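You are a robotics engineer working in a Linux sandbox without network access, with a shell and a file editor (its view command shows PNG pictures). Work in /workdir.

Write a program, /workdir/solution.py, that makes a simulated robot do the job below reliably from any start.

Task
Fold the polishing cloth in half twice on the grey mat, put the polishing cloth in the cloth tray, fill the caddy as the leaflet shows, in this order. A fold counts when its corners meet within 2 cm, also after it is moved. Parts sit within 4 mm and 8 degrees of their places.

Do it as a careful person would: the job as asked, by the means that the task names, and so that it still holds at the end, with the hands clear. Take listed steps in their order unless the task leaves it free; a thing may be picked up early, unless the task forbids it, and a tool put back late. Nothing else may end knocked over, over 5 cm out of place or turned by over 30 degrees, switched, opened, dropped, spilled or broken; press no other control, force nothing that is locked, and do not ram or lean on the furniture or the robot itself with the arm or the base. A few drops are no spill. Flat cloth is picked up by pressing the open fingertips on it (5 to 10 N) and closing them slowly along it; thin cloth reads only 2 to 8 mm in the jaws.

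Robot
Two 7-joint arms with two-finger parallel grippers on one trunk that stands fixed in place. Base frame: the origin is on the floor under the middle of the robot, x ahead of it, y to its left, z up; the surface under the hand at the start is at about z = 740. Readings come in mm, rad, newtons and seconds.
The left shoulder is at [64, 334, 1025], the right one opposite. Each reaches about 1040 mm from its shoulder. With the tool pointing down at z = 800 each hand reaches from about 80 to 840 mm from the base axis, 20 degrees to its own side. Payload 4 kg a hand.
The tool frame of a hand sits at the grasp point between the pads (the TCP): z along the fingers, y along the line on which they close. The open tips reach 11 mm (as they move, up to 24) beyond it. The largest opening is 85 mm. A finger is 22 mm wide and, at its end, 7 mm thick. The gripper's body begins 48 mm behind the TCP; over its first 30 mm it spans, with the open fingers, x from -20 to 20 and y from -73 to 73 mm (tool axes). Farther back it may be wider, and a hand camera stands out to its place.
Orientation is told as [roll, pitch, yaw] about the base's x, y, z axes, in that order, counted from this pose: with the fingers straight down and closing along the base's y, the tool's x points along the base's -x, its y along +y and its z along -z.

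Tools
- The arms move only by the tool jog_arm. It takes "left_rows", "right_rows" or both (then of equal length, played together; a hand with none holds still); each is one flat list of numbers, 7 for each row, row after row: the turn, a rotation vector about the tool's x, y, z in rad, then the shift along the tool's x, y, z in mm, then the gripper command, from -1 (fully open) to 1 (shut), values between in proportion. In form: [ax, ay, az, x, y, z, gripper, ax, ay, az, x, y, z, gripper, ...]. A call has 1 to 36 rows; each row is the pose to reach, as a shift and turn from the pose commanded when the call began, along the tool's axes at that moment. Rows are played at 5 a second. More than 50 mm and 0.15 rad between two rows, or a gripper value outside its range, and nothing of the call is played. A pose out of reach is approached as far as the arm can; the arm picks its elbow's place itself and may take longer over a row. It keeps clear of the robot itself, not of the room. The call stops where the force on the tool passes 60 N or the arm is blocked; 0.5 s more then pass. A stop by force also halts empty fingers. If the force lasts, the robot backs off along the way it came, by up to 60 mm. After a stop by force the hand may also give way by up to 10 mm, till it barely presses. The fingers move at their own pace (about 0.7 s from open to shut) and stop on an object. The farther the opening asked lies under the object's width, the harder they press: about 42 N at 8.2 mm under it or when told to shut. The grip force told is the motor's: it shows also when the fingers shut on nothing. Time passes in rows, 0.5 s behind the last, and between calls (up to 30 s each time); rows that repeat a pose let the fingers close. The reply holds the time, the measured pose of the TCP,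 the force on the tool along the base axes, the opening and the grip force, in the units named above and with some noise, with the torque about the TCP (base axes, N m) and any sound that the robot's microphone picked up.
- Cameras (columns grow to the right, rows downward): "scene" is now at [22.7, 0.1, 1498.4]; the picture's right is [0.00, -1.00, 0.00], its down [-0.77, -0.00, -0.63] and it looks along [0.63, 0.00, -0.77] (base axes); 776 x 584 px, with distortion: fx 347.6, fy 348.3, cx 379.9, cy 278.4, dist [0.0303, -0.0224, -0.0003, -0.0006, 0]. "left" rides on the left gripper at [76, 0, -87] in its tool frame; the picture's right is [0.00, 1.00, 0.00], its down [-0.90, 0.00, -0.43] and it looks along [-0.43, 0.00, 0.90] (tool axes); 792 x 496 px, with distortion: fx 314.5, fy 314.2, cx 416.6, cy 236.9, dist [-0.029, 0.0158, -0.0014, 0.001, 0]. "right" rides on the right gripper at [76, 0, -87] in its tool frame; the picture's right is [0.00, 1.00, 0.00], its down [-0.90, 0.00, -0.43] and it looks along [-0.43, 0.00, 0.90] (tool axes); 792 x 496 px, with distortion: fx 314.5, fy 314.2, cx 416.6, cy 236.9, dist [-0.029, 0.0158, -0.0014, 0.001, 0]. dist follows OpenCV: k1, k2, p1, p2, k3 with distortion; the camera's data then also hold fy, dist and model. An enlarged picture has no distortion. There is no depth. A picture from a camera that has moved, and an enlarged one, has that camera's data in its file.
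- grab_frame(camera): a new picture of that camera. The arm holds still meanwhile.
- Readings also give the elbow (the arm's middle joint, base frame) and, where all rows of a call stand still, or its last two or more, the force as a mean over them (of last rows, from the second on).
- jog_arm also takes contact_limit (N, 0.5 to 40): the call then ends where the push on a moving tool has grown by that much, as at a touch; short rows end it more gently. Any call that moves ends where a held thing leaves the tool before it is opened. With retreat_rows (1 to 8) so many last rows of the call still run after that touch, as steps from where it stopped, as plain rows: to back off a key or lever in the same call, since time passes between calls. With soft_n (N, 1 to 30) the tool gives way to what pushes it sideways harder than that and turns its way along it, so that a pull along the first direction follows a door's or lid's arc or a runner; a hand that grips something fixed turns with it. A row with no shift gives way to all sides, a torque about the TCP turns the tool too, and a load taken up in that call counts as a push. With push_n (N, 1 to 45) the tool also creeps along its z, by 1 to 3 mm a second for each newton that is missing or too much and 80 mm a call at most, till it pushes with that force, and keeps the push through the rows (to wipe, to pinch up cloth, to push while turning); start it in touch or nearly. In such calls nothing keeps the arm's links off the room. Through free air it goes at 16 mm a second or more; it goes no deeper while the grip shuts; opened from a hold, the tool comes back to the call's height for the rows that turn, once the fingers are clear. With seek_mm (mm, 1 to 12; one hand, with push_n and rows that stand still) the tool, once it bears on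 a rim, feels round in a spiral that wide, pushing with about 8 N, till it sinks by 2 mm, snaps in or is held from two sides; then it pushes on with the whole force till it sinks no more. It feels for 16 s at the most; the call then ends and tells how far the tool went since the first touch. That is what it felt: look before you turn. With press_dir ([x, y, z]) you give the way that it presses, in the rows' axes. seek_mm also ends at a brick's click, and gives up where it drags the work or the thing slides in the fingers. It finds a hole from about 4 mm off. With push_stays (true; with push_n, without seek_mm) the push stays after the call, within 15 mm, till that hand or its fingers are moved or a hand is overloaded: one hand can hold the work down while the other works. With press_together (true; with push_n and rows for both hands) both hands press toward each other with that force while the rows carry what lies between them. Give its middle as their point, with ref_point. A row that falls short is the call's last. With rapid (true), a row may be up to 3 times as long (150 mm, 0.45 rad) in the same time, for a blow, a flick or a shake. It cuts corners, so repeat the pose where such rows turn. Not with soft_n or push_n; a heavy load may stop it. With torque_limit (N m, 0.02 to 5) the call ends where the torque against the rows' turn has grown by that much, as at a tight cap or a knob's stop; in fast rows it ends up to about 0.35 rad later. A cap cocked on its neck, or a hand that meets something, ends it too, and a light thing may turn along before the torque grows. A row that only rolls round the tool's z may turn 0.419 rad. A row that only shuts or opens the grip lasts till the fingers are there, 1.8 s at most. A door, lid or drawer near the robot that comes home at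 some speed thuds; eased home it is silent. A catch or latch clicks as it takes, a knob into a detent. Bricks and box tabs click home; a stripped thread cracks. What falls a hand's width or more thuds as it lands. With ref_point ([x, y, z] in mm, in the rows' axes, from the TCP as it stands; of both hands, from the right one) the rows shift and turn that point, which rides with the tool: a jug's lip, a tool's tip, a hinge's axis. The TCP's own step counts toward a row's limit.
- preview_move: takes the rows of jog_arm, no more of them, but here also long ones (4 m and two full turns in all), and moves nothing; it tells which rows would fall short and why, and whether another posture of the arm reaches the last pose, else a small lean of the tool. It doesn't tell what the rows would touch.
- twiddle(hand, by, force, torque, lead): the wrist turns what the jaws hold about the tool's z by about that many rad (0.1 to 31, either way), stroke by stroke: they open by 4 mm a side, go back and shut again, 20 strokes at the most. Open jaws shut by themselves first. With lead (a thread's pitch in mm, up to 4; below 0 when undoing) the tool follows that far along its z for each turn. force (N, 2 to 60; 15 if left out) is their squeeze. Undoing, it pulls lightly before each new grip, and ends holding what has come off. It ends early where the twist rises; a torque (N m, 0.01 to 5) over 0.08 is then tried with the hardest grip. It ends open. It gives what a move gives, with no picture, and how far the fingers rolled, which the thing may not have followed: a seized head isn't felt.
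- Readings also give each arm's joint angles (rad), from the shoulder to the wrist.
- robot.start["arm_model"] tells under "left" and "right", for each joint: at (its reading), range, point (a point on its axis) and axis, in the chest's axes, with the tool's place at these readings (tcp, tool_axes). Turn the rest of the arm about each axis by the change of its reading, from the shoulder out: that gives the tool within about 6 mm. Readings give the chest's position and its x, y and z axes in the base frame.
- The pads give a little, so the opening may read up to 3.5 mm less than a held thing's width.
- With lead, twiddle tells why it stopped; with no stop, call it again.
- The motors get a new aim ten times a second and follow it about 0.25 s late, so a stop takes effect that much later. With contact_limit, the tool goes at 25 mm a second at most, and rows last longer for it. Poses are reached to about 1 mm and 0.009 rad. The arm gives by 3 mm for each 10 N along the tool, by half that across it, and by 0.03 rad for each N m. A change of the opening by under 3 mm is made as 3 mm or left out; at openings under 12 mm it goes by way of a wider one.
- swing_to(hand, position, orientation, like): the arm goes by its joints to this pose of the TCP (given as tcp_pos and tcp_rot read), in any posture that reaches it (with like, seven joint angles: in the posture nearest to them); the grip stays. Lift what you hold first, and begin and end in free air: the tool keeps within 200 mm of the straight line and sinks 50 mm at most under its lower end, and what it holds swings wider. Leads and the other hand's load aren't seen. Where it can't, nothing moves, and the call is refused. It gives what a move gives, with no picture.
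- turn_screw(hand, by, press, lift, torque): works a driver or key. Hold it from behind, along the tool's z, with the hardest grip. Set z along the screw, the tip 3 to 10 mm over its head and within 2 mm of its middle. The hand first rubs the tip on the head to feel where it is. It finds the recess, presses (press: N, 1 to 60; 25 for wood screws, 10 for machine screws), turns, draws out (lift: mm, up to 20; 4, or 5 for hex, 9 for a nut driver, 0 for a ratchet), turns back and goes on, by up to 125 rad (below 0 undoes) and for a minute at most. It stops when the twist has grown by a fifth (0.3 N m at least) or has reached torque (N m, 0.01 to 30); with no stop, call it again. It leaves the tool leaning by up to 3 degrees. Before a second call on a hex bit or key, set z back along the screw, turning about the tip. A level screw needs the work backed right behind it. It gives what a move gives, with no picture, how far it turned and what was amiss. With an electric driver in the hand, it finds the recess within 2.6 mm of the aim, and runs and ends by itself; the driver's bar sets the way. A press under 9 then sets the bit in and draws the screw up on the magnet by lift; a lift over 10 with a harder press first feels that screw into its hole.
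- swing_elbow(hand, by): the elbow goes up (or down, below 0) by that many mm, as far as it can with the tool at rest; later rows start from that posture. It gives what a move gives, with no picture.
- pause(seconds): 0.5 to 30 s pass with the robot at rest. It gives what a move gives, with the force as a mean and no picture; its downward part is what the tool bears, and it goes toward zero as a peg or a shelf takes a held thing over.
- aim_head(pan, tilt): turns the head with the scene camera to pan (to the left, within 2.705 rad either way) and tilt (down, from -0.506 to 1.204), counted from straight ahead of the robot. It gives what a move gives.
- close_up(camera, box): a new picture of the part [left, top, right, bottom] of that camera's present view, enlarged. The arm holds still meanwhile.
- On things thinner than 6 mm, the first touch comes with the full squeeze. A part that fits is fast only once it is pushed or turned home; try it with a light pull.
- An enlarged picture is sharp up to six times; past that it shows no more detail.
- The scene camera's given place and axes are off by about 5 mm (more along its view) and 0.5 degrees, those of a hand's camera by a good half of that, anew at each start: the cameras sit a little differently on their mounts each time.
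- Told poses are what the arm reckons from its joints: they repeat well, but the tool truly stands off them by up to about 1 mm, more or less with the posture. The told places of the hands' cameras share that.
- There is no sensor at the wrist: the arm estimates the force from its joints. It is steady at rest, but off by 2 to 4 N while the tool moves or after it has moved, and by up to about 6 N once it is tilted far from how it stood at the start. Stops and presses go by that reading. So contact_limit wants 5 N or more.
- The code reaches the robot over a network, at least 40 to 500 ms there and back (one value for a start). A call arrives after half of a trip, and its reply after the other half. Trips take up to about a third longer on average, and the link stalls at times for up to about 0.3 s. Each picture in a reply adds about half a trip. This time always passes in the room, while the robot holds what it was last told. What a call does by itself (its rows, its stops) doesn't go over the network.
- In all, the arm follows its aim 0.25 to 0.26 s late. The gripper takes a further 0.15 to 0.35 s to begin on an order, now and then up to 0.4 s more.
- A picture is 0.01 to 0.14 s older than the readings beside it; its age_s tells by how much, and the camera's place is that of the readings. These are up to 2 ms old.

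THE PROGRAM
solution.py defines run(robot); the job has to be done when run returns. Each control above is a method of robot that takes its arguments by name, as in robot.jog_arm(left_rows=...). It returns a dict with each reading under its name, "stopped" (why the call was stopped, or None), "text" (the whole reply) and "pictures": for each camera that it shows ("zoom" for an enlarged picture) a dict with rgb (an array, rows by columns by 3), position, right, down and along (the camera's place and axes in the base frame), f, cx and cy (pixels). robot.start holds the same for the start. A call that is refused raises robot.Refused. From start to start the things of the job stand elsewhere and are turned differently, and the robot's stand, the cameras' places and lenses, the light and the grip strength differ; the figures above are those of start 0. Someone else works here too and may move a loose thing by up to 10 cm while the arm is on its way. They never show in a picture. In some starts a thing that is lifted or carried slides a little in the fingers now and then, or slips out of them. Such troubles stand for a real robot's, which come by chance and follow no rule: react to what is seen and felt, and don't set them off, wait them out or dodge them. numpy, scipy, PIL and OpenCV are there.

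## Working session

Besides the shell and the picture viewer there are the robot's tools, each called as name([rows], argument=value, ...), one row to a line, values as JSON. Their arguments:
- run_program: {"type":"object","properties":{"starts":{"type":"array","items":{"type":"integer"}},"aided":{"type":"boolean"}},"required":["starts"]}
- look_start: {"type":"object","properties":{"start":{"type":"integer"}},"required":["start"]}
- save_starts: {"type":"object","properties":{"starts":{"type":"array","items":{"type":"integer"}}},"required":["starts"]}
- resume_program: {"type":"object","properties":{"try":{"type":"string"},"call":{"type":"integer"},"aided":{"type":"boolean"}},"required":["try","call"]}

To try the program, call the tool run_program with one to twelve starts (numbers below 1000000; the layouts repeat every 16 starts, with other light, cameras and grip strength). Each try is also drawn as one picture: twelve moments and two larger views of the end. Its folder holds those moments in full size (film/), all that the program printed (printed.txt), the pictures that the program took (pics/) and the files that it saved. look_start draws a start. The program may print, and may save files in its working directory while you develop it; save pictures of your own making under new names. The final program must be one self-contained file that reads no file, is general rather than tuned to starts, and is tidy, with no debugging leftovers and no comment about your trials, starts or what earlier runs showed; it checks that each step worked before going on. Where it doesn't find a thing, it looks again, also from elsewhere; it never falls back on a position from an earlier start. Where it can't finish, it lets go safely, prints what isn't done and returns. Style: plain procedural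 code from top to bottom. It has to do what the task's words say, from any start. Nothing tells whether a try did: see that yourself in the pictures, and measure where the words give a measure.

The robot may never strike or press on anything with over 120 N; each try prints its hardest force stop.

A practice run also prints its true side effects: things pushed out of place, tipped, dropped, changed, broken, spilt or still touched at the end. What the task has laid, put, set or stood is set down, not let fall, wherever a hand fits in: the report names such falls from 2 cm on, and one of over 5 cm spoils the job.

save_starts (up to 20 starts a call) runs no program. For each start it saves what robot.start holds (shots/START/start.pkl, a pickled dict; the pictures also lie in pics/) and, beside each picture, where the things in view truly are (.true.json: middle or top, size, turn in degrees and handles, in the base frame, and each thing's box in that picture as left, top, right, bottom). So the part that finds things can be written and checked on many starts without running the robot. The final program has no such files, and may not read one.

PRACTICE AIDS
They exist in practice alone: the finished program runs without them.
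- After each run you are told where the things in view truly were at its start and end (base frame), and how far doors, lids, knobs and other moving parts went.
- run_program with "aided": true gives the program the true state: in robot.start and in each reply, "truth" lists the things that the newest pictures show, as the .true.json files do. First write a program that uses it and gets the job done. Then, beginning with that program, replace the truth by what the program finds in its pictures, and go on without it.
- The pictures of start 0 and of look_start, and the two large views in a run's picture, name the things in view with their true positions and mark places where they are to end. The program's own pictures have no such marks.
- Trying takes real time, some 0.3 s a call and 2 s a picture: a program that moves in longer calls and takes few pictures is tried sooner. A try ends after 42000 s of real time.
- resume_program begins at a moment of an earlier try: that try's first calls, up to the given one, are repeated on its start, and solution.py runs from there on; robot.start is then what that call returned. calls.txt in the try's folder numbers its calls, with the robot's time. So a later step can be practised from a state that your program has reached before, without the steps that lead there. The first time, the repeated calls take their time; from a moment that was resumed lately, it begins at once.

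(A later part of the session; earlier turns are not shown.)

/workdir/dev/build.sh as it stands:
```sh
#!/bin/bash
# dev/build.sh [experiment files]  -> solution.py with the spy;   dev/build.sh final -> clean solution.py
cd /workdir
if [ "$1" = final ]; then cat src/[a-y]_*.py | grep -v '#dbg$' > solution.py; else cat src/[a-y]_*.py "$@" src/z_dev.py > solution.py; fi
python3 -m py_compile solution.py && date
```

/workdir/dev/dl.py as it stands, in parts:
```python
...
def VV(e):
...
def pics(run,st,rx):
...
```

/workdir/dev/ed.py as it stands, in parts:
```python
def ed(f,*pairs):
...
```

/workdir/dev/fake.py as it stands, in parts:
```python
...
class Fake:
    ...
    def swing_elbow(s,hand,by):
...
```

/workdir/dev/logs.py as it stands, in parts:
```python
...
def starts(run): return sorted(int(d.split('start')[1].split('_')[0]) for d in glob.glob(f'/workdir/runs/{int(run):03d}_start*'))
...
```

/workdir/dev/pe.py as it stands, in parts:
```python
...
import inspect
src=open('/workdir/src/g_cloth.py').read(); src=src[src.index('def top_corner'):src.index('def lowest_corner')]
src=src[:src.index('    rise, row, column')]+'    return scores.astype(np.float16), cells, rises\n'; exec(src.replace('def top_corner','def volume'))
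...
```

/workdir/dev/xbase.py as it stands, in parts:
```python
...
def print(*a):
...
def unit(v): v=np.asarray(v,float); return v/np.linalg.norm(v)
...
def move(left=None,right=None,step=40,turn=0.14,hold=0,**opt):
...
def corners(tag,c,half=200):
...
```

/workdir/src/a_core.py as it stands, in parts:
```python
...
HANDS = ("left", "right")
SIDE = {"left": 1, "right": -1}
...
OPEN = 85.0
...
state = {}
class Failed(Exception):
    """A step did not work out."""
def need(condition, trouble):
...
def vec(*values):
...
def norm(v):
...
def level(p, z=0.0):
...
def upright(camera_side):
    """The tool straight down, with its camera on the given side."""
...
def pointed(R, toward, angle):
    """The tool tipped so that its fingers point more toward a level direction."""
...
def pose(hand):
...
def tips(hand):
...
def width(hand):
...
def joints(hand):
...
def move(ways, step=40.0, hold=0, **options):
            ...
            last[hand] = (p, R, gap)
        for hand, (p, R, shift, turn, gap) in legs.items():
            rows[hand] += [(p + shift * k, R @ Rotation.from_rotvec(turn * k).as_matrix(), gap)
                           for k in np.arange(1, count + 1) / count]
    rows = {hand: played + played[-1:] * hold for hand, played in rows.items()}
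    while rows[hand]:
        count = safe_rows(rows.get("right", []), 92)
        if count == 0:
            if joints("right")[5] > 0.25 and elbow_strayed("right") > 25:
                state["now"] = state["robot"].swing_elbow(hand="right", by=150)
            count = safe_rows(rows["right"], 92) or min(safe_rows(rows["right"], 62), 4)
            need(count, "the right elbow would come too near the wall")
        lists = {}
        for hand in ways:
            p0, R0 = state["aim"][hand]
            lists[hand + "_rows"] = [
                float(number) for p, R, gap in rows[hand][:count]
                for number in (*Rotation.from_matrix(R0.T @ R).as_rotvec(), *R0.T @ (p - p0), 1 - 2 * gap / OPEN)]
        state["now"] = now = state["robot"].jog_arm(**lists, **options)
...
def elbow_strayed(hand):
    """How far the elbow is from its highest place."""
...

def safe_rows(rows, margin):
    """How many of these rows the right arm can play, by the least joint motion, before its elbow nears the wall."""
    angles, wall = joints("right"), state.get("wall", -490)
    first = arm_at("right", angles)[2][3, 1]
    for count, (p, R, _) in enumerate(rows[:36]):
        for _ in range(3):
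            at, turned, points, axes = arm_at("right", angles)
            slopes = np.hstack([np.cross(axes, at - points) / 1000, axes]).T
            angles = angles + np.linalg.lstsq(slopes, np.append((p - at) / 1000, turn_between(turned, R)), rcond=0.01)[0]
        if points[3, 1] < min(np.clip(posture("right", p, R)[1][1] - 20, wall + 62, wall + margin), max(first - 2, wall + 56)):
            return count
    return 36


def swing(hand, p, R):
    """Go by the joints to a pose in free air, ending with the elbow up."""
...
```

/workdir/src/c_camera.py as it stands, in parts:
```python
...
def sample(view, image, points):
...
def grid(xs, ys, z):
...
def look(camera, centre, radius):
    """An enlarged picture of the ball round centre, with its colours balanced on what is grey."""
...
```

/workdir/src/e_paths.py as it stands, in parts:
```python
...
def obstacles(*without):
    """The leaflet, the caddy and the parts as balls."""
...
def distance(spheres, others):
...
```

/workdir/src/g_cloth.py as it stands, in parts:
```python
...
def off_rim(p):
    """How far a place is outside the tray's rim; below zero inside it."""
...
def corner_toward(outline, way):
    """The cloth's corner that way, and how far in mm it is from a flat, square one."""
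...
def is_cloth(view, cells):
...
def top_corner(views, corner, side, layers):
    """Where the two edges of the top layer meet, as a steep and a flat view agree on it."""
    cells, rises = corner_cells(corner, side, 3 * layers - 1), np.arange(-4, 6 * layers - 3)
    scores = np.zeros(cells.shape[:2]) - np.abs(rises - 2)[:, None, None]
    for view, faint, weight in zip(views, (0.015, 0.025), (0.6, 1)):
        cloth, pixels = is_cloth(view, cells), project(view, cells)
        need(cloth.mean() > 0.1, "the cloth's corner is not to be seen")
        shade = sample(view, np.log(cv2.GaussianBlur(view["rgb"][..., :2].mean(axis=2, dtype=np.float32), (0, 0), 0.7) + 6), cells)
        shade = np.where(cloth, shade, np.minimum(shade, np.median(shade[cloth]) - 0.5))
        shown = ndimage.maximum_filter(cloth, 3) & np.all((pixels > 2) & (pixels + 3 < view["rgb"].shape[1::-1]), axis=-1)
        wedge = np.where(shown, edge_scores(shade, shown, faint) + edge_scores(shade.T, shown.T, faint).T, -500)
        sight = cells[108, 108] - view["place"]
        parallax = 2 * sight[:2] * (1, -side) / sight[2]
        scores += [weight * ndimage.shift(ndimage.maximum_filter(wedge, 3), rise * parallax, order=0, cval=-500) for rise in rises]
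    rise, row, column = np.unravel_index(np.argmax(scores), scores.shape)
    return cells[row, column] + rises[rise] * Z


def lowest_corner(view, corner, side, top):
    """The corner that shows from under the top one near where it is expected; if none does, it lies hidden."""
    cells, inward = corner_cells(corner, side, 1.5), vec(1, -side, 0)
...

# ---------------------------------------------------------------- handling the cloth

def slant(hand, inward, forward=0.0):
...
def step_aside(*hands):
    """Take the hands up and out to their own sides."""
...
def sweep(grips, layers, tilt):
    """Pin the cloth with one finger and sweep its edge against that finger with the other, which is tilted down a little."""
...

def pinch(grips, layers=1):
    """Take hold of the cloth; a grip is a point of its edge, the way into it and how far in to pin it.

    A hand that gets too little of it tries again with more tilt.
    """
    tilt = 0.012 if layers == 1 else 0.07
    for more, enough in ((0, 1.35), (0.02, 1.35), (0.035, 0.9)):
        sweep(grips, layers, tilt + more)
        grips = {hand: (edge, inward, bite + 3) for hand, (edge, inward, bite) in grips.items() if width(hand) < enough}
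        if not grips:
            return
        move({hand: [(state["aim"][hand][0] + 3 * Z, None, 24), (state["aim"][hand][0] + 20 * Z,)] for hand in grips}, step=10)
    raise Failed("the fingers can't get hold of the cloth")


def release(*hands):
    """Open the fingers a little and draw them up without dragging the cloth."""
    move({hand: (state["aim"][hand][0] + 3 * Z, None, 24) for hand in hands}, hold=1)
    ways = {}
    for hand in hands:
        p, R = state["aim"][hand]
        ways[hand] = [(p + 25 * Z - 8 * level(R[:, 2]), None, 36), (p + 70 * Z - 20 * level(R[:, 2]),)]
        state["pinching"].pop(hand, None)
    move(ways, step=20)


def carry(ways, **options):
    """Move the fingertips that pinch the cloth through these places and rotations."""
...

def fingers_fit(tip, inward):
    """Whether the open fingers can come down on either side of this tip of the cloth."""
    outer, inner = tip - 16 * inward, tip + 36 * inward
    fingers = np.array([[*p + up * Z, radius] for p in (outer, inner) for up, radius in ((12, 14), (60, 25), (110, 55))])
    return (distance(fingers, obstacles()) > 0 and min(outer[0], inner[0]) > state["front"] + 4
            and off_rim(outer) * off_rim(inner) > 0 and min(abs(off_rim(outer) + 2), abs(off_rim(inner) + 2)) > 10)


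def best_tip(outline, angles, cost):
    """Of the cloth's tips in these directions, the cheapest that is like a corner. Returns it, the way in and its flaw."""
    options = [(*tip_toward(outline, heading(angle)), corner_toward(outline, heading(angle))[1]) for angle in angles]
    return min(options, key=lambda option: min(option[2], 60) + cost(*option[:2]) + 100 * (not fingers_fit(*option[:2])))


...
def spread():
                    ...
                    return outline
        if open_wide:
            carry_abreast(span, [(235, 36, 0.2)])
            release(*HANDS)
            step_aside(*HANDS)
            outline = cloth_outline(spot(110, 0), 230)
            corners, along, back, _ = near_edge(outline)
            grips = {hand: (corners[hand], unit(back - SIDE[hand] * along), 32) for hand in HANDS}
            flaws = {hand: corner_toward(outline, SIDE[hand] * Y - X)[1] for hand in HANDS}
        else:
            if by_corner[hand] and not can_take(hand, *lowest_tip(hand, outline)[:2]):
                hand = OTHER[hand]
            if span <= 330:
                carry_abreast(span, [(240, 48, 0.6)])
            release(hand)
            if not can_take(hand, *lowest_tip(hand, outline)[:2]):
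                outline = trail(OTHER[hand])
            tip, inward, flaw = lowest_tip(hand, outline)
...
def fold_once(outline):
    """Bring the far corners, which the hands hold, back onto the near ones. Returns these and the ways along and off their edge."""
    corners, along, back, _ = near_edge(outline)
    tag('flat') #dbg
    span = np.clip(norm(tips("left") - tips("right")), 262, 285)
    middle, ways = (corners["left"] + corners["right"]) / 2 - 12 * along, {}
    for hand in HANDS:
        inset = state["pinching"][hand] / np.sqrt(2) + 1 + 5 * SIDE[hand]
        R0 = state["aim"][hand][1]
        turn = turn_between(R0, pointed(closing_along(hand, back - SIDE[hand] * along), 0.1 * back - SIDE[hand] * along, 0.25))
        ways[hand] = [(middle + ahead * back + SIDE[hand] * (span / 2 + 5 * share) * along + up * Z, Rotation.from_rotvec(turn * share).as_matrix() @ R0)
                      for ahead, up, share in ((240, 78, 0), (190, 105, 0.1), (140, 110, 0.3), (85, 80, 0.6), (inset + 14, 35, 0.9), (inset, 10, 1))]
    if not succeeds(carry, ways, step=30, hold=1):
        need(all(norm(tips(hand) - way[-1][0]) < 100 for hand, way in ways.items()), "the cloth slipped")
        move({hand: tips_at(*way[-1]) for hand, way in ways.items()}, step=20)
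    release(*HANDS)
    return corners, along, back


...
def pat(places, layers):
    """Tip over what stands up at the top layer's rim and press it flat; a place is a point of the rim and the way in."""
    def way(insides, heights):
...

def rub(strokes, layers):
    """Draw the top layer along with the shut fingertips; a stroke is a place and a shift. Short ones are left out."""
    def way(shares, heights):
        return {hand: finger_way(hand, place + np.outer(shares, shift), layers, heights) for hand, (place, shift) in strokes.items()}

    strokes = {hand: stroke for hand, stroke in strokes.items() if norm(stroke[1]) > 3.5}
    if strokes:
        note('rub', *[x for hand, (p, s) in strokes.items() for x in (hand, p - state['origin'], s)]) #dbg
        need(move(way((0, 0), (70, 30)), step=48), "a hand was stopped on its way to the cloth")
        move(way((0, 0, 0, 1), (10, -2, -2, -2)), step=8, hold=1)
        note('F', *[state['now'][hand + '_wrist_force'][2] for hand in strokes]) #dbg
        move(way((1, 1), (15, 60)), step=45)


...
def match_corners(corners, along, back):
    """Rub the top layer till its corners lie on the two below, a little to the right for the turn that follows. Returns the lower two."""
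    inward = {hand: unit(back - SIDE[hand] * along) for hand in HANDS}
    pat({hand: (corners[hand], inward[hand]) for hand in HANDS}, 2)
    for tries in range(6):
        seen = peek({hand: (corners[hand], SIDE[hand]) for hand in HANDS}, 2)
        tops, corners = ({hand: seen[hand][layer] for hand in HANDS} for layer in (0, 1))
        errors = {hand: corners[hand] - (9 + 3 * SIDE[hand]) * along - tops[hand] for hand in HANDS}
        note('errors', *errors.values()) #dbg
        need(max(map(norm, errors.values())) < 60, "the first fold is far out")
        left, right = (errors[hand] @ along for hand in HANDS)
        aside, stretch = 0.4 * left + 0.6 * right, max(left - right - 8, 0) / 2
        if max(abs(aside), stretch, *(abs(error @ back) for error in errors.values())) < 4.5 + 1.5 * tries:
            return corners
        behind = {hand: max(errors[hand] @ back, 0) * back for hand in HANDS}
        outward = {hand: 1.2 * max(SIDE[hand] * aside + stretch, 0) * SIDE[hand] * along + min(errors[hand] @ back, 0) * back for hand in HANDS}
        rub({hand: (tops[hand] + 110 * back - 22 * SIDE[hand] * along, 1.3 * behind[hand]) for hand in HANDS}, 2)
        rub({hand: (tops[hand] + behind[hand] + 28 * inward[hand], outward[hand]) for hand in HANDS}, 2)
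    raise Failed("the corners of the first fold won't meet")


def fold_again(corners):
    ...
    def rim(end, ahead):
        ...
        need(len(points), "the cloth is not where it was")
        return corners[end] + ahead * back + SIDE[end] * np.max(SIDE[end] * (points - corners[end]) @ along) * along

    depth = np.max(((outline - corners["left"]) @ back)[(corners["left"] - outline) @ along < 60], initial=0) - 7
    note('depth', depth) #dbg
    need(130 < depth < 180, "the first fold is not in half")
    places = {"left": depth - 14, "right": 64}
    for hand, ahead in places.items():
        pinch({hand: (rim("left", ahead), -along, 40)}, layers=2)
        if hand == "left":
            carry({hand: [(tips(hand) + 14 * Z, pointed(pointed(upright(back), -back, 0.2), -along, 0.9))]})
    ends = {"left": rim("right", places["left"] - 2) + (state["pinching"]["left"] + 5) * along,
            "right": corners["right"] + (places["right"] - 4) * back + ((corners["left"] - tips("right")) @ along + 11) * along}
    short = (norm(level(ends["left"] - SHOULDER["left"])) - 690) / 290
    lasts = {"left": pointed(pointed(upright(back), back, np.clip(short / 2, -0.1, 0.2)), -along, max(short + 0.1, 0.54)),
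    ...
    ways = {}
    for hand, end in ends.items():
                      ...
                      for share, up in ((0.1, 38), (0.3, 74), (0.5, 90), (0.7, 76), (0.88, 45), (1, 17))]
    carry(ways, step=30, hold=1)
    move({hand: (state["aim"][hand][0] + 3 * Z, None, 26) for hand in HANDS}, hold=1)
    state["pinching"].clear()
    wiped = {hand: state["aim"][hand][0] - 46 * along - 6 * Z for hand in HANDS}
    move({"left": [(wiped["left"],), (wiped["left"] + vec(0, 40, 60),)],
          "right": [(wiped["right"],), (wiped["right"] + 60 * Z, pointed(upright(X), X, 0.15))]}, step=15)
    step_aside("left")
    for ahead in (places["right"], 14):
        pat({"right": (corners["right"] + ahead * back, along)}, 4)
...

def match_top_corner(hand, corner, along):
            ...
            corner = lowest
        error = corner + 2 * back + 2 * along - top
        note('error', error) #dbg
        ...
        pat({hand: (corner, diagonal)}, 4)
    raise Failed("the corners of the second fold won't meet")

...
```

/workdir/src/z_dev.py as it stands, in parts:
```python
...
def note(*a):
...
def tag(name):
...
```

```bash
cd /workdir; cp -r src dev/src_ctx12; cat dev/ed.py; cat > /tmp/e.py <<'EOF'
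exec(open('/workdir/dev/ed.py').read())
ed('g_cloth.py',
'''    rise, row, column = np.unravel_index(np.argmax(scores), scores.shape)
    return cells[row, column] + rises[rise] * Z
''','''    rise, row, column = np.unravel_index(np.argmax(scores), scores.shape)
    rows, columns = np.indices(cells.shape[:2])
    nearby = np.where(np.hypot(rows - row, columns - column) < 50, scores.max(axis=0) + 0.3 * (rows + columns), -np.inf)
    shoulders = [np.argmax(nearby + bias * (rows - columns)) for bias in (0.7, -0.7)]
    return cells.reshape(-1, 3)[shoulders].mean(axis=0) + rises[rise] * Z
''',
'''"""Where the two edges of the top layer meet, as a steep and a flat view agree on it."""''',
'''"""Where the two edges of the top layer meet, as a steep and a flat view agree on it.

    A curled corner looks blunt; its tip lies midway between the two shoulders.
    """''',
'/ 2 - 12 * along, {}','/ 2 + 2 * along, {}',
'''corners lie on the two below, a little to the right for the turn that follows. Returns''','''corners lie on the two below. Returns''',
'errors = {hand: corners[hand] - (9 + 3 * SIDE[hand]) * along - tops[hand] for hand in HANDS}','errors = {hand: corners[hand] + 3 * inward[hand] - tops[hand] for hand in HANDS}',
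'aside, stretch = 0.4 * left + 0.6 * right, max(left - right - 8, 0) / 2','aside, stretch = (left + right) / 2, max(left - right - 8, 0) / 2',
('def pinch(grips','def release'),'''def pinch(grips, layers=1, wad=OPEN):
    """Take hold of the cloth; a grip is a point of its edge, the way into it and how far in to pin it.

    A hand that gets too little tries again with more tilt; one that gets a wad, which lets layers slip, bites less.
    """
    tilt = 0.012 if layers == 1 else 0.07
    need(layers > 1 or all(clear_of_rim(edge, inward) for edge, inward, _ in grips.values()), "the cloth lies against the tray")
    for more, least, most in ((0, 1.35, wad), (0.02, 1.35, wad), (0.035, 0.9, OPEN)):
        sweep(grips, layers, tilt + more)
        grips = {hand: (edge, inward, bite + (3 if width(hand) < least else -3))
                 for hand, (edge, inward, bite) in grips.items() if not least <= width(hand) <= most}
        if not grips:
            return
        move({hand: [(state["aim"][hand][0] + 3 * Z, None, 24), (state["aim"][hand][0] + 20 * Z,)] for hand in grips}, step=10)
    raise Failed("the fingers can't get hold of the cloth")


''',
('def fingers_fit','def best_tip'),'''def clear_of_rim(edge, inward):
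    """Whether the fingers can pinch the cloth's edge here without the tray's rim between or under them."""
    outer, inner = off_rim(edge - 16 * inward), off_rim(edge + 36 * inward)
    return outer * inner > 0 and min(abs(outer + 2), abs(inner + 2)) > 10


def fingers_fit(tip, inward):
    """Whether the open fingers can come down on either side of this tip of the cloth."""
    outer, inner = tip - 16 * inward, tip + 36 * inward
    fingers = np.array([[*p + up * Z, radius] for p in (outer, inner) for up, radius in ((12, 14), (60, 25), (110, 55))])
    return distance(fingers, obstacles()) > 0 and min(outer[0], inner[0]) > state["front"] + 4 and clear_of_rim(tip, inward)


''',
'''            flaws = {hand: corner_toward(outline, SIDE[hand] * Y - X)[1] for hand in HANDS}
''','''            flaws = {hand: corner_toward(outline, SIDE[hand] * Y - X)[1] for hand in HANDS}
''',
'''        pinch({hand: (rim("left", ahead), -along, 40)}, layers=2)
''','''        pinch({hand: (rim("left", ahead), -along, 37)}, layers=2, wad=8.5 if hand == "right" else OPEN)
''',
'(state["pinching"]["left"] + 5) * along','state["pinching"]["left"] * along',
'@ along + 11) * along}','@ along + 5) * along}',
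'''    carry(ways, step=30, hold=1)
    move({hand: (state["aim"][hand][0] + 3 * Z, None, 26)''','''    look("right", tips("right"), 75); tag('gripped') #dbg
    carry({hand: way[:1] for hand, way in ways.items()}, step=30); ways = {hand: way[1:] for hand, way in ways.items()} #dbg
    look("right", tips("right"), 95); look("scene", tips("right"), 110); tag('raised') #dbg
    carry(ways, step=30, hold=1)
    move({hand: (state["aim"][hand][0] + 3 * Z, None, 26)''',
'''    move({"left": [(wiped["left"],), (wiped["left"] + vec(0, 40, 60),)],
          "right": [(wiped["right"],), (wiped["right"] + 60 * Z, pointed(upright(X), X, 0.15))]}, step=15)
    step_aside("left")
    for ahead''','''    move({"left": [(wiped["left"],), (wiped["left"] + vec(0, 40, 60),)], "right": [(wiped["right"],), (wiped["right"] + 60 * Z,)]}, step=15)
    step_aside(*HANDS)
    need(not has_flap(corners["right"]), "a layer of the cloth flipped over")
    for ahead''',
'''# ---------------------------------------------------------------- handling the cloth
''','''def has_flap(corner):
    """Whether an edge runs across the folded cloth whose near right corner lies there."""
    view, cells = look("scene", corner + vec(80, 80, 0), 130), corner + grid(np.arange(-15, 180), np.arange(-15, 180), 6)
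    inner = ndimage.binary_erosion(ndimage.binary_fill_holes(is_cloth(view, cells)), iterations=38)
    steps = ndimage.gaussian_gradient_magnitude(sample(view, np.log(view["value"]), cells), 1)
    note('flap', int(np.sum(steps[inner] > 0.03))) #dbg
    return np.sum(steps[inner] > 0.03) > 450


# ---------------------------------------------------------------- handling the cloth
''',
'def rub(strokes, layers):','def rub(strokes, layers, press=2.0):',
'(10, -2, -2, -2)','(10, -press, -press, -press)',
('        error = corner + 2 * back + 2 * along - top','    raise Failed("the corners of the second'),'''        error = corner + 2 * back - along - top
        note('error', error) #dbg
        need(norm(error) < 60, "the second fold is far out")
        if norm(error) < 5 + 1.5 * tries:
            return
        inward, press = max(error @ along, 0) * along + max(error @ back, 0) * back, 2 + 0.6 * tries
        rub({hand: (top + 100 * unit(inward) + 25 * diagonal, 1.2 * inward)}, 4, press)
        if error @ along < -12:
            rub({hand: (top + 125 * back + 22 * along, (error @ along) * along)}, 4, press)
        rub({hand: (top + inward + 30 * diagonal, 1.15 * (error - inward))}, 4, press)
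        pat({hand: (corner, diagonal)}, 4)
''')
EOF
python3 /tmp/e.py; grep -n "open_wide" -A3 src/g_cloth.py | head -40
```

```text
def ed(f,*pairs):
    p='/workdir/src/'+f; s=open(p).read()
    for a,b in zip(pairs[::2],pairs[1::2]):
        if isinstance(a,tuple):
            i=s.index(a[0]); j=s.index(a[1],i) if a[1] else len(s); s=s[:i]+b+s[j:]
        else:
            assert a in s, (f,a); s=s.replace(a,b)
    open(p,'w').write(s)
427:        open_wide = span < 310 and along[1] > 0.9 and flaw < 20
428-        if 255 < span < 308 and along[1] > 0.9 and flaw < (45 if span > 275 or all(by_corner.values()) else 12):
429-            if min(corner[0] for corner in corners.values()) < spot(16, 0)[0]:
430:                outline, open_wide = straighten(span, outline, 11 + max(rounds - 3, 0)), True
431-                if outline is not None:
432-                    return outline
433:        if open_wide:
434-            carry_abreast(span, [(235, 36, 0.2)])
435-            release(*HANDS)
436-            step_aside(*HANDS)
```

```bash
cd /workdir; cat > /tmp/e.py <<'EOF'
exec(open('/workdir/dev/ed.py').read())
ed('a_core.py',
'''            if joints("right")[5] > 0.25 and elbow_strayed("right") > 25:
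                state["now"] = state["robot"].swing_elbow(hand="right", by=150)
''','''            raise_elbow()
''',
'''def safe_rows(''','''def raise_elbow():
    """Bring the right elbow back up and away from the wall, with the hand staying where it is."""
    if elbow_strayed("right") > 25:
        if pose("right")[0][2] > 930 and "right" not in state["pinching"]:
            swing("right", *state["aim"]["right"])
        elif joints("right")[5] > 0.25:
            state["now"] = state["robot"].swing_elbow(hand="right", by=150)


def safe_rows(''')
EOF
python3 /tmp/e.py; dev/build.sh; python3 dev/undef.py; cat > /tmp/t4.py <<'EOF'
import sys; sys.argv=sys.argv[:1]
exec(open('/workdir/dev/pv.py').read())
for st in starts('028'):
    e=pics('028',st,'cloth_outline<folded_outline')[0]; v=VV(e); look=lambda *a: v
    k=np.array([t for t in e['r']['truth'] if t['name']=='polishing cloth'][0]['own_corners']); c=k[np.argmin(k[:,0]+k[:,1])]
    print(st, end=' '); has_flap(level(c,740))
EOF
python3 /tmp/t4.py
```

```text
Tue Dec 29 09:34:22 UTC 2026
unused {'snap', 'sys', 'LOG', 'run', 'variant'}
longest 241 lines 1866
1344 flap 0
1345 flap 0
1346 flap 0
1347 flap 751
1348 flap 0
1349 flap 0
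1352 flap 0
1354 flap 909
1355 flap 6
1357 flap 0
1358 flap 0
1359 flap 808
```

```bash
cd /workdir; sed -i 's/> 0.03) > 450/> 0.03) > 300/' src/g_cloth.py; dev/build.sh
```

```text
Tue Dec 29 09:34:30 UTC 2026
```

run_program(starts=[1360,1362,1363,1364,1365,1366,1367,1369,1370,1372,1373,1375], aided=true)

```text
start 1360: the program ran to its end; ended at 577 s after 295 calls; force stops 0; side effects: none; picture: runs/039_start1360/film.png
truly, at the start (base frame, mm): polishing cloth middle [626.0, -17.0, 757.0], its own corners [[721.0, -24.0, 747.0], [672.0, -97.0, 741.0], [537.0, -4.0, 741.0], [664.0, 80.0, 741.0]], 26% lying open; grey mat top [748.0, -35.0, 740.0], turned -90.0 degrees; tray top [618.0, 300.0, 744.0], turned -90.0 degrees; four-hole caddy middle [623.0, -223.0, 754.0], turned 147.0 degrees; cleaner bottle middle [902.0, -445.0, 796.0], turned 73.0 degrees; dust blower middle [618.0, -462.0, 804.0], turned 132.0 degrees; swab tube middle [542.0, -399.0, 782.0], turned 159.0 degrees; lens brush middle [465.0, -322.0, 748.0], turned 77.0 degrees; cloth tray middle [618.0, 300.0, 751.0], turned -90.0 degrees
truly, at the end (base frame, mm): polishing cloth middle [616.0, 306.0, 749.0], its own corners [[557.0, 223.0, 749.0], [540.0, 239.0, 753.0], [538.0, 235.0, 745.0], [541.0, 234.0, 763.0]], 26% lying open; grey mat top [748.0, -35.0, 740.0], turned -90.0 degrees; tray top [618.0, 300.0, 744.0], turned -90.0 degrees; four-hole caddy middle [622.0, -224.0, 754.0], turned 147.0 degrees; cleaner bottle middle [581.0, -287.0, 801.0], turned 72.0 degrees; dust blower middle [611.0, -239.0, 809.0], turned 131.0 degrees; swab tube middle [641.0, -191.0, 787.0], turned -159.0 degrees; lens brush middle [666.0, -154.0, 808.0],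 turned -75.0 degrees; cloth tray middle [618.0, 300.0, 751.0], turned -90.0 degrees
spread 23.9
The cloth lies folded twice in the tray and the caddy is filled.

start 1362: the program ran to its end; ended at 725 s after 339 calls; force stops 0; side effects: none; picture: runs/039_start1362/film.png
truly, at the start (base frame, mm): polishing cloth middle [443.0, 14.0, 758.0], its own corners [[539.0, 15.0, 746.0], [496.0, -63.0, 741.0], [356.0, 21.0, 741.0], [477.0, 101.0, 745.0]], 26% lying open; grey mat top [648.0, -35.0, 740.0], turned -90.0 degrees; tray top [518.0, 300.0, 744.0], turned -90.0 degrees; four-hole caddy middle [623.0, -371.0, 754.0], turned -38.0 degrees; cleaner bottle middle [471.0, -281.0, 796.0], turned 3.0 degrees; dust blower middle [493.0, -415.0, 804.0], turned 100.0 degrees; swab tube middle [567.0, -108.0, 782.0], turned -89.0 degrees; lens brush middle [423.0, -219.0, 748.0], turned 91.0 degrees; cloth tray middle [518.0, 300.0, 751.0], turned -90.0 degrees
truly, at the end (base frame, mm): polishing cloth middle [513.0, 297.0, 749.0], its own corners [[455.0, 205.0, 746.0], [438.0, 235.0, 752.0], [439.0, 226.0, 745.0], [438.0, 219.0, 760.0]], 27% lying open; grey mat top [648.0, -35.0, 740.0], turned -90.0 degrees; tray top [518.0, 300.0, 744.0], turned -90.0 degrees; four-hole caddy middle [623.0, -372.0, 754.0], turned -38.0 degrees; cleaner bottle middle [671.0, -313.0, 801.0], turned 3.0 degrees; dust blower middle [635.0, -358.0, 809.0], turned 55.0 degrees; swab tube middle [601.0, -403.0, 787.0], turned -44.0 degrees; lens brush middle [572.0, -440.0, 808.0], turned -30.0 degrees; cloth tray middle [518.0, 300.0, 751.0], turned -90.0 degrees; scrap tray middle [588.0, 530.0, 754.0], turned -90.0 degrees
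spread 35.0
The cloth lies folded twice in the tray and the caddy is filled.

start 1363: the program ran to its end; ended at 1106 s after 546 calls; force stops 0; side effects: none; picture: runs/039_start1363/film.png
truly, at the start (base frame, mm): polishing cloth middle [644.0, -39.0, 760.0], its own corners [[731.0, -46.0, 746.0], [662.0, -112.0, 741.0], [558.0, -4.0, 741.0], [709.0, 45.0, 743.0]], 24% lying open; grey mat top [748.0, -35.0, 740.0], turned -90.0 degrees; tray top [618.0, 300.0, 744.0], turned -90.0 degrees; four-hole caddy middle [679.0, -294.0, 754.0], turned -92.0 degrees; cleaner bottle middle [596.0, -136.0, 796.0], turned -25.0 degrees; dust blower middle [868.0, -440.0, 804.0], turned 87.0 degrees; swab tube middle [712.0, -376.0, 782.0], turned -160.0 degrees; lens brush middle [493.0, -279.0, 748.0], turned 68.0 degrees; cloth tray middle [618.0, 300.0, 751.0], turned -90.0 degrees
truly, at the end (base frame, mm): polishing cloth middle [611.0, 299.0, 749.0], its own corners [[526.0, 227.0, 752.0], [552.0, 249.0, 749.0], [535.0, 235.0, 747.0], [531.0, 231.0, 761.0]], 27% lying open; grey mat top [748.0, -35.0, 740.0], turned -90.0 degrees; tray top [618.0, 300.0, 744.0], turned -90.0 degrees; four-hole caddy middle [679.0, -293.0, 754.0], turned -92.0 degrees; cleaner bottle middle [756.0, -296.0, 801.0], turned -26.0 degrees; dust blower middle [696.0, -294.0, 809.0], turned 117.0 degrees; swab tube middle [642.0, -291.0, 787.0], turned -146.0 degrees; lens brush middle [595.0, -291.0, 808.0], turned -45.0 degrees; cloth tray middle [618.0, 300.0, 751.0], turned -90.0 degrees
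spread 34.2
The cloth lies folded twice in the tray and the caddy is filled.

start 1364: the program ran to its end; ended at 688 s after 353 calls; force stops 0; side effects: none; picture: runs/039_start1364/film.png
truly, at the start (base frame, mm): polishing cloth middle [616.0, -192.0, 761.0], its own corners [[698.0, -164.0, 752.0], [664.0, -240.0, 741.0], [502.0, -212.0, 741.0], [618.0, -86.0, 741.0]], 24% lying open; grey mat top [798.0, -135.0, 740.0], turned -90.0 degrees; tray top [668.0, 200.0, 744.0], turned -90.0 degrees; four-hole caddy middle [624.0, -451.0, 754.0], turned 1.0 degrees; cleaner bottle middle [797.0, -432.0, 796.0], turned -145.0 degrees; dust blower middle [705.0, -439.0, 804.0], turned -94.0 degrees; swab tube middle [510.0, -555.0, 782.0], turned -35.0 degrees; lens brush middle [530.0, -341.0, 748.0], turned 62.0 degrees
truly, at the end (base frame, mm): polishing cloth middle [651.0, 212.0, 751.0], its own corners [[580.0, 195.0, 750.0], [592.0, 143.0, 748.0], [563.0, 162.0, 747.0], [568.0, 148.0, 751.0]], 25% lying open; grey mat top [798.0, -135.0, 740.0], turned -90.0 degrees; tray top [668.0, 201.0, 744.0], turned -90.0 degrees; four-hole caddy middle [623.0, -451.0, 754.0], turned 1.0 degrees; cleaner bottle middle [621.0, -375.0, 801.0], turned -101.0 degrees; dust blower middle [623.0, -433.0, 809.0], turned -124.0 degrees; swab tube middle [624.0, -489.0, 787.0], turned -10.0 degrees; lens brush middle [625.0, -534.0, 808.0], turned -75.0 degrees
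spread 53.4
The cloth lies folded twice in the tray and the caddy is filled.

start 1365: the program ran to its end; ended at 1437 s after 608 calls; force stops 0; side effects: none; picture: runs/039_start1365/film.png
truly, at the start (base frame, mm): polishing cloth middle [625.0, -4.0, 758.0], its own corners [[704.0, 17.0, 750.0], [672.0, -60.0, 741.0], [512.0, -16.0, 741.0], [623.0, 120.0, 741.0]], 24% lying open; grey mat top [748.0, -35.0, 740.0], turned -90.0 degrees; tray top [618.0, 300.0, 744.0], turned -90.0 degrees; four-hole caddy middle [684.0, -239.0, 754.0], turned -132.0 degrees; cleaner bottle middle [594.0, -427.0, 796.0], turned -114.0 degrees; dust blower middle [781.0, -407.0, 804.0], turned -48.0 degrees; swab tube middle [467.0, -383.0, 782.0], turned 51.0 degrees; lens brush middle [528.0, -268.0, 748.0], turned 121.0 degrees; cloth tray middle [618.0, 300.0, 751.0], turned -90.0 degrees
truly, at the end (base frame, mm): polishing cloth middle [618.0, 284.0, 749.0], its own corners [[538.0, 215.0, 760.0], [546.0, 210.0, 759.0], [542.0, 214.0, 745.0], [556.0, 209.0, 748.0]], 25% lying open; grey mat top [748.0, -35.0, 740.0], turned -90.0 degrees; tray top [618.0, 300.0, 744.0], turned -90.0 degrees; four-hole caddy middle [687.0, -235.0, 754.0], turned -134.0 degrees; cleaner bottle middle [741.0, -287.0, 801.0], turned -67.0 degrees; dust blower middle [701.0, -246.0, 809.0], turned -48.0 degrees; swab tube middle [660.0, -209.0, 787.0], turned 21.0 degrees; lens brush middle [626.0, -177.0, 808.0], turned -75.0 degrees; cloth tray middle [618.0, 300.0, 751.0], turned -90.0 degrees
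spread 22.4
The cloth lies folded twice in the tray and the caddy is filled.

start 1366: the program ran to its end; ended at 1086 s after 586 calls; force stops 0; side effects: none; picture: runs/039_start1366/film.png
truly, at the start (base frame, mm): polishing cloth middle [527.0, -50.0, 759.0], its own corners [[617.0, -13.0, 744.0], [589.0, -94.0, 741.0], [423.0, -75.0, 741.0], [511.0, 58.0, 742.0]], 27% lying open; grey mat top [648.0, -35.0, 740.0], turned -90.0 degrees; tray top [518.0, 300.0, 744.0], turned -90.0 degrees; four-hole caddy middle [543.0, -305.0, 754.0], turned -98.0 degrees; cleaner bottle middle [731.0, -424.0, 796.0], turned 19.0 degrees; dust blower middle [376.0, -82.0, 804.0], turned -70.0 degrees; swab tube middle [631.0, -100.0, 782.0], turned -140.0 degrees; lens brush middle [364.0, -304.0, 748.0], turned 113.0 degrees; cloth tray middle [518.0, 300.0, 751.0], turned -90.0 degrees
truly, at the end (base frame, mm): polishing cloth middle [515.0, 300.0, 749.0], its own corners [[443.0, 225.0, 752.0], [443.0, 231.0, 749.0], [440.0, 229.0, 752.0], [450.0, 221.0, 750.0]], 25% lying open; grey mat top [648.0, -35.0, 740.0], turned -90.0 degrees; tray top [518.0, 305.0, 744.0], turned -91.0 degrees; four-hole caddy middle [544.0, -305.0, 754.0], turned -98.0 degrees; cleaner bottle middle [619.0, -316.0, 801.0], turned 18.0 degrees; dust blower middle [562.0, -307.0, 809.0], turned -55.0 degrees; swab tube middle [507.0, -300.0, 787.0], turned -141.0 degrees; lens brush middle [462.0, -293.0, 808.0], turned -75.0 degrees; cloth tray middle [518.0, 305.0, 751.0], turned -91.0 degrees; scrap tray middle [588.0, 530.0, 754.0], turned -90.0 degrees
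spread 13.0
The cloth lies folded twice in the tray and the caddy is filled.

start 1367: the program ran to its end; ended at 1659 s after 769 calls; force stops 0; side effects: none; picture: runs/039_start1367/film.png
truly, at the start (base frame, mm): polishing cloth middle [526.0, 1.0, 758.0], its own corners [[611.0, 1.0, 743.0], [557.0, -70.0, 742.0], [436.0, 12.0, 741.0], [528.0, 118.0, 741.0]], 24% lying open; grey mat top [648.0, -35.0, 740.0], turned -90.0 degrees; tray top [518.0, 300.0, 744.0], turned -90.0 degrees; four-hole caddy middle [581.0, -228.0, 754.0], turned 171.0 degrees; cleaner bottle middle [330.0, -181.0, 796.0], turned -71.0 degrees; dust blower middle [566.0, -426.0, 804.0], turned -157.0 degrees; swab tube middle [428.0, -218.0, 782.0], turned -147.0 degrees; lens brush middle [401.0, -381.0, 748.0], turned 116.0 degrees; cloth tray middle [518.0, 300.0, 751.0], turned -90.0 degrees
truly, at the end (base frame, mm): polishing cloth middle [519.0, 300.0, 750.0], its own corners [[443.0, 229.0, 745.0], [461.0, 225.0, 745.0], [440.0, 225.0, 753.0], [444.0, 223.0, 748.0]], 24% lying open; grey mat top [648.0, -35.0, 740.0], turned -90.0 degrees; tray top [518.0, 300.0, 744.0], turned -90.0 degrees; four-hole caddy middle [578.0, -229.0, 754.0], turned 171.0 degrees; cleaner bottle middle [567.0, -303.0, 801.0], turned -66.0 degrees; dust blower middle [575.0, -246.0, 809.0], turned -157.0 degrees; swab tube middle [584.0, -191.0, 787.0], turned -102.0 degrees; lens brush middle [591.0, -145.0, 807.0], turned -76.0 degrees; cloth tray middle [518.0, 300.0, 751.0], turned -90.0 degrees; scrap tray middle [588.0, 530.0, 754.0], turned -90.0 degrees
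spread 22.5
The cloth lies folded twice in the tray and the caddy is filled.

start 1369: the program ran to its end; ended at 1305 s after 695 calls; force stops 0; side effects: none; picture: runs/039_start1369/film.png
truly, at the start (base frame, mm): polishing cloth middle [455.0, 22.0, 759.0], its own corners [[541.0, 63.0, 747.0], [518.0, -21.0, 741.0], [366.0, -10.0, 741.0], [432.0, 128.0, 745.0]], 27% lying open; grey mat top [648.0, -35.0, 740.0], turned -90.0 degrees; tray top [518.0, 300.0, 744.0], turned -90.0 degrees; four-hole caddy middle [509.0, -289.0, 754.0], turned 20.0 degrees; cleaner bottle middle [670.0, -252.0, 796.0], turned 63.0 degrees; dust blower middle [672.0, -358.0, 804.0], turned -29.0 degrees; swab tube middle [361.0, -166.0, 782.0], turned 105.0 degrees; lens brush middle [385.0, -339.0, 748.0], turned 96.0 degrees; cloth tray middle [518.0, 300.0, 751.0], turned -90.0 degrees; caddy leaflet middle [835.0, -119.0, 873.0], turned -94.0 degrees
truly, at the end (base frame, mm): polishing cloth middle [556.0, -173.0, 758.0], its own corners [[515.0, -86.0, 756.0], [535.0, -186.0, 741.0], [497.0, -136.0, 741.0], [508.0, -96.0, 750.0]], 21% lying open; grey mat top [648.0, -35.0, 740.0], turned -90.0 degrees; tray top [507.0, 284.0, 744.0], turned -88.0 degrees; four-hole caddy middle [508.0, -291.0, 755.0], turned 20.0 degrees; cleaner bottle middle [605.0, -337.0, 796.0], turned 62.0 degrees; dust blower middle [672.0, -358.0, 804.0], turned -29.0 degrees; swab tube middle [424.0, -315.0, 782.0], turned 105.0 degrees; lens brush middle [385.0, -339.0, 748.0], turned 96.0 degrees; cloth tray middle [507.0, 284.0, 751.0], turned -88.0 degrees; scrap tray middle [588.0, 530.0, 754.0], turned -90.0 degrees
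Stopped because a hand was stopped on its way to the cloth. Not done: fold the cloth twice and put it in the tray; put the caddy back; fill the caddy.

start 1370: the program ran to its end; ended at 1235 s after 616 calls; force stops 0; side effects: none; picture: runs/039_start1370/film.png
truly, at the start (base frame, mm): polishing cloth middle [512.0, 8.0, 758.0], its own corners [[602.0, 45.0, 748.0], [571.0, -37.0, 741.0], [412.0, -29.0, 741.0], [502.0, 107.0, 745.0]], 27% lying open; grey mat top [698.0, -35.0, 740.0], turned -90.0 degrees; tray top [568.0, 300.0, 744.0], turned -90.0 degrees; four-hole caddy middle [621.0, -320.0, 754.0], turned -100.0 degrees; cleaner bottle middle [534.0, -412.0, 796.0], turned 64.0 degrees; dust blower middle [741.0, -466.0, 804.0], turned -146.0 degrees; swab tube middle [559.0, -151.0, 782.0], turned 5.0 degrees; lens brush middle [467.0, -383.0, 748.0], turned 84.0 degrees; cloth tray middle [568.0, 300.0, 751.0], turned -90.0 degrees
truly, at the end (base frame, mm): polishing cloth middle [571.0, 300.0, 749.0], its own corners [[500.0, 221.0, 755.0], [506.0, 220.0, 751.0], [496.0, 226.0, 747.0], [497.0, 232.0, 745.0]], 26% lying open; grey mat top [698.0, -35.0, 740.0], turned -90.0 degrees; tray top [568.0, 303.0, 744.0], turned -90.0 degrees; four-hole caddy middle [622.0, -320.0, 754.0], turned -100.0 degrees; cleaner bottle middle [698.0, -333.0, 801.0], turned 64.0 degrees; dust blower middle [640.0, -322.0, 809.0], turned -100.0 degrees; swab tube middle [585.0, -313.0, 787.0], turned 6.0 degrees; lens brush middle [539.0, -305.0, 808.0], turned -44.0 degrees; cloth tray middle [568.0, 303.0, 751.0], turned -90.0 degrees; scrap tray middle [638.0, 530.0, 754.0], turned -90.0 degrees
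spread 16.2
The cloth lies folded twice in the tray and the caddy is filled.

start 1372: the program ran to its end; ended at 1210 s after 568 calls; force stops 0; side effects: none; picture: runs/039_start1372/film.png
truly, at the start (base frame, mm): polishing cloth middle [531.0, -3.0, 763.0], its own corners [[602.0, 21.0, 757.0], [569.0, -65.0, 741.0], [445.0, 12.0, 741.0], [533.0, 108.0, 743.0]], 22% lying open; grey mat top [748.0, -35.0, 740.0], turned -90.0 degrees; tray top [618.0, 300.0, 744.0], turned -90.0 degrees; four-hole caddy middle [708.0, -204.0, 754.0], turned 126.0 degrees; cleaner bottle middle [813.0, -341.0, 796.0], turned -93.0 degrees; dust blower middle [644.0, -396.0, 804.0], turned -154.0 degrees; swab tube middle [471.0, -452.0, 782.0], turned -99.0 degrees; lens brush middle [529.0, -400.0, 748.0], turned 104.0 degrees; cloth tray middle [618.0, 300.0, 751.0], turned -90.0 degrees
truly, at the end (base frame, mm): polishing cloth middle [611.0, 314.0, 750.0], its own corners [[539.0, 258.0, 745.0], [544.0, 259.0, 745.0], [543.0, 279.0, 752.0], [546.0, 259.0, 748.0]], 26% lying open; grey mat top [748.0, -35.0, 740.0], turned -90.0 degrees; tray top [618.0, 300.0, 744.0], turned -90.0 degrees; four-hole caddy middle [701.0, -130.0, 754.0], turned 128.0 degrees; cleaner bottle middle [642.0, -176.0, 801.0], turned -127.0 degrees; dust blower middle [687.0, -140.0, 809.0], turned 176.0 degrees; swab tube middle [732.0, -106.0, 787.0], turned 66.0 degrees; lens brush middle [767.0, -77.0, 808.0], turned -45.0 degrees; cloth tray middle [618.0, 300.0, 751.0], turned -90.0 degrees
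spread 22.5
The cloth lies folded twice in the tray and the caddy is filled.

start 1373: the program ran to its end; ended at 1359 s after 705 calls; force stops 0; side effects: none; picture: runs/039_start1373/film.png
truly, at the start (base frame, mm): polishing cloth middle [519.0, -161.0, 759.0], its own corners [[606.0, -150.0, 752.0], [581.0, -222.0, 742.0], [439.0, -176.0, 741.0], [517.0, -57.0, 742.0]], 24% lying open; grey mat top [698.0, -135.0, 740.0], turned -90.0 degrees; tray top [568.0, 200.0, 744.0], turned -90.0 degrees; four-hole caddy middle [618.0, -433.0, 754.0], turned -78.0 degrees; cleaner bottle middle [652.0, -546.0, 796.0], turned 134.0 degrees; dust blower middle [486.0, -547.0, 804.0], turned -171.0 degrees; swab tube middle [551.0, -285.0, 782.0], turned -48.0 degrees; lens brush middle [405.0, -412.0, 748.0], turned 71.0 degrees; cloth tray middle [568.0, 200.0, 751.0], turned -90.0 degrees
truly, at the end (base frame, mm): polishing cloth middle [565.0, 205.0, 749.0], its own corners [[504.0, 137.0, 745.0], [482.0, 133.0, 753.0], [473.0, 134.0, 745.0], [500.0, 136.0, 747.0]], 28% lying open; grey mat top [698.0, -135.0, 740.0], turned -90.0 degrees; tray top [568.0, 200.0, 744.0], turned -90.0 degrees; four-hole caddy middle [597.0, -434.0, 754.0], turned -79.0 degrees; cleaner bottle middle [677.0, -418.0, 802.0], turned 129.0 degrees; dust blower middle [639.0, -427.0, 823.0], turned -85.0 degrees; swab tube middle [476.0, -392.0, 782.0], turned -48.0 degrees; lens brush middle [405.0, -412.0, 748.0], turned 71.0 degrees; scrap tray middle [638.0, 430.0, 754.0], turned -90.0 degrees; new thumb stick middle [595.0, 612.0, 766.0], turned -90.0 degrees; cloth tray middle [568.0, 200.0, 751.0], turned -90.0 degrees; game controller middle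 [574.0, 635.0, 751.0], turned -90.0 degrees; controller faceplate middle [598.0, 635.0, 761.0], turned -90.0 degrees; new thumb stick middle [595.0, 658.0, 766.0], turned -90.0 degrees
spread 31.1
Stopped because the dust blower can't be reached. Not done: fill the caddy.

start 1375: the program ran to its end; ended at 600 s after 307 calls; force stops 0; side effects: none; picture: runs/039_start1375/film.png
truly, at the start (base frame, mm): polishing cloth middle [548.0, -62.0, 758.0], its own corners [[627.0, -19.0, 746.0], [628.0, -106.0, 741.0], [474.0, -89.0, 741.0], [516.0, 40.0, 743.0]], 24% lying open; grey mat top [698.0, -35.0, 740.0], turned -90.0 degrees; tray top [568.0, 300.0, 744.0], turned -90.0 degrees; four-hole caddy middle [602.0, -316.0, 754.0], turned -89.0 degrees; cleaner bottle middle [510.0, -247.0, 796.0], turned -87.0 degrees; dust blower middle [711.0, -158.0, 804.0], turned -52.0 degrees; swab tube middle [657.0, -406.0, 782.0], turned 143.0 degrees; lens brush middle [438.0, -262.0, 748.0], turned 96.0 degrees; cloth tray middle [568.0, 300.0, 751.0], turned -90.0 degrees; caddy leaflet middle [880.0, -70.0, 873.0], turned -93.0 degrees
truly, at the end (base frame, mm): polishing cloth middle [571.0, 312.0, 751.0], its own corners [[512.0, 224.0, 752.0], [503.0, 249.0, 749.0], [503.0, 229.0, 745.0], [502.0, 228.0, 754.0]], 24% lying open; grey mat top [698.0, -35.0, 740.0], turned -90.0 degrees; tray top [568.0, 300.0, 744.0], turned -90.0 degrees; four-hole caddy middle [602.0, -316.0, 754.0], turned -89.0 degrees; cleaner bottle middle [679.0, -315.0, 801.0], turned -85.0 degrees; dust blower middle [620.0, -315.0, 809.0], turned -38.0 degrees; swab tube middle [564.0, -318.0, 787.0], turned 143.0 degrees; lens brush middle [518.0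, -319.0, 808.0], turned -45.0 degrees; cloth tray middle [568.0, 300.0, 751.0], turned -90.0 degrees; scrap tray middle [638.0, 530.0, 754.0], turned -90.0 degrees
spread 26.7
The cloth lies folded twice in the tray and the caddy is filled.
```

```bash
cd /workdir; for d in runs/039_start*; do echo "${d:14} $(awk '/^#/{n=$1} /^FAILED/{sub("FAILED ",""); sub("fold_cloth ",""); print n":"$0";"} /^W 2/{printf "W%s ",$3} /^flap/{printf "flap%s ",$2}' $d/out.txt | tr '\n' ' ' | cut -c1-520)"; done
```

```text
1360 W7.10 W11.50 W3.70 flap0 
1362 W9.10 W3.10 flap0 
1363 W3.20 W4.30 flap432 #176:a layer of the cloth flipped over; W5.00 W10.80 W3.20 flap0 
1364 #84:the cloth slipped; W4.10 W2.40 flap12 
1365 #58:the cloth slipped; #127:a finger met something on its way to the cloth; #159:a finger met something on its way to the cloth; #210:the fingers can't get hold of the cloth; #278:the cloth slipped; W2.70 W4.50 flap0 
1366 W2.10 W2.30 #190:the right elbow would come too near the wall; #338:a finger met something on its way to the cloth; W6.50 W3.60 flap51 
1367 #72:the cloth slipped; #99:the cloth slipped; W2.80 W4.00 flap1080 #190:a layer of the cloth flipped over; W2.40 W2.80 flap1234 #321:a layer of the cloth flipped over; W8.80 W3.20 flap709 #456:a layer of the cloth flipped over; W3.60 W2.80 flap164 
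1369 W2.80 W2.00 flap941 #186:a layer of the cloth flipped over; #200:a hand was stopped on its way to the cloth; #246:the cloth slipped; #367:the cloth slipped; W3.60 #494:a finger met something on its way to the cloth; W2.50 W2.80 flap1129 #658:a layer of the cloth flipped over; #672:a hand was stopped on its way to the cloth; #675:attempt a hand was stopped on its way to the cloth; 
1370 #73:the fingers can't get hold of the cloth; #153:a hand was stopped on its way to the cloth; #268:a finger met something on its way to the cloth; #314:the cloth lies against the tray; W3.10 W9.30 W7.10 flap0 
1372 W2.50 W2.00 flap1135 #111:a layer of the cloth flipped over; #165:the cloth slipped; #306:the cloth won't lie flat; W3.90 W3.60 flap26 #464:return_caddy the hand met something on its way to the caddy; 
1373 W2.30 W6.30 flap408 #134:a layer of the cloth flipped over; #196:the fingers can't get hold of the cloth; W3.30 W3.30 flap30 #402:fill_caddy the right arm was stopped on its way; #527:fill_caddy the dust blower can't be reached; #545:fill_caddy the dust blower can't be reached; #563:fill_caddy the dust blower can't be reached; #581:fill_caddy the dust blower can't be reached; #599:fill_caddy the dust blower can't be reached; #617:fill_caddy the dust blower can't be reached; #635:fill_caddy the dust blower can't be 
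1375 W6.60 W3.10 flap22 
```

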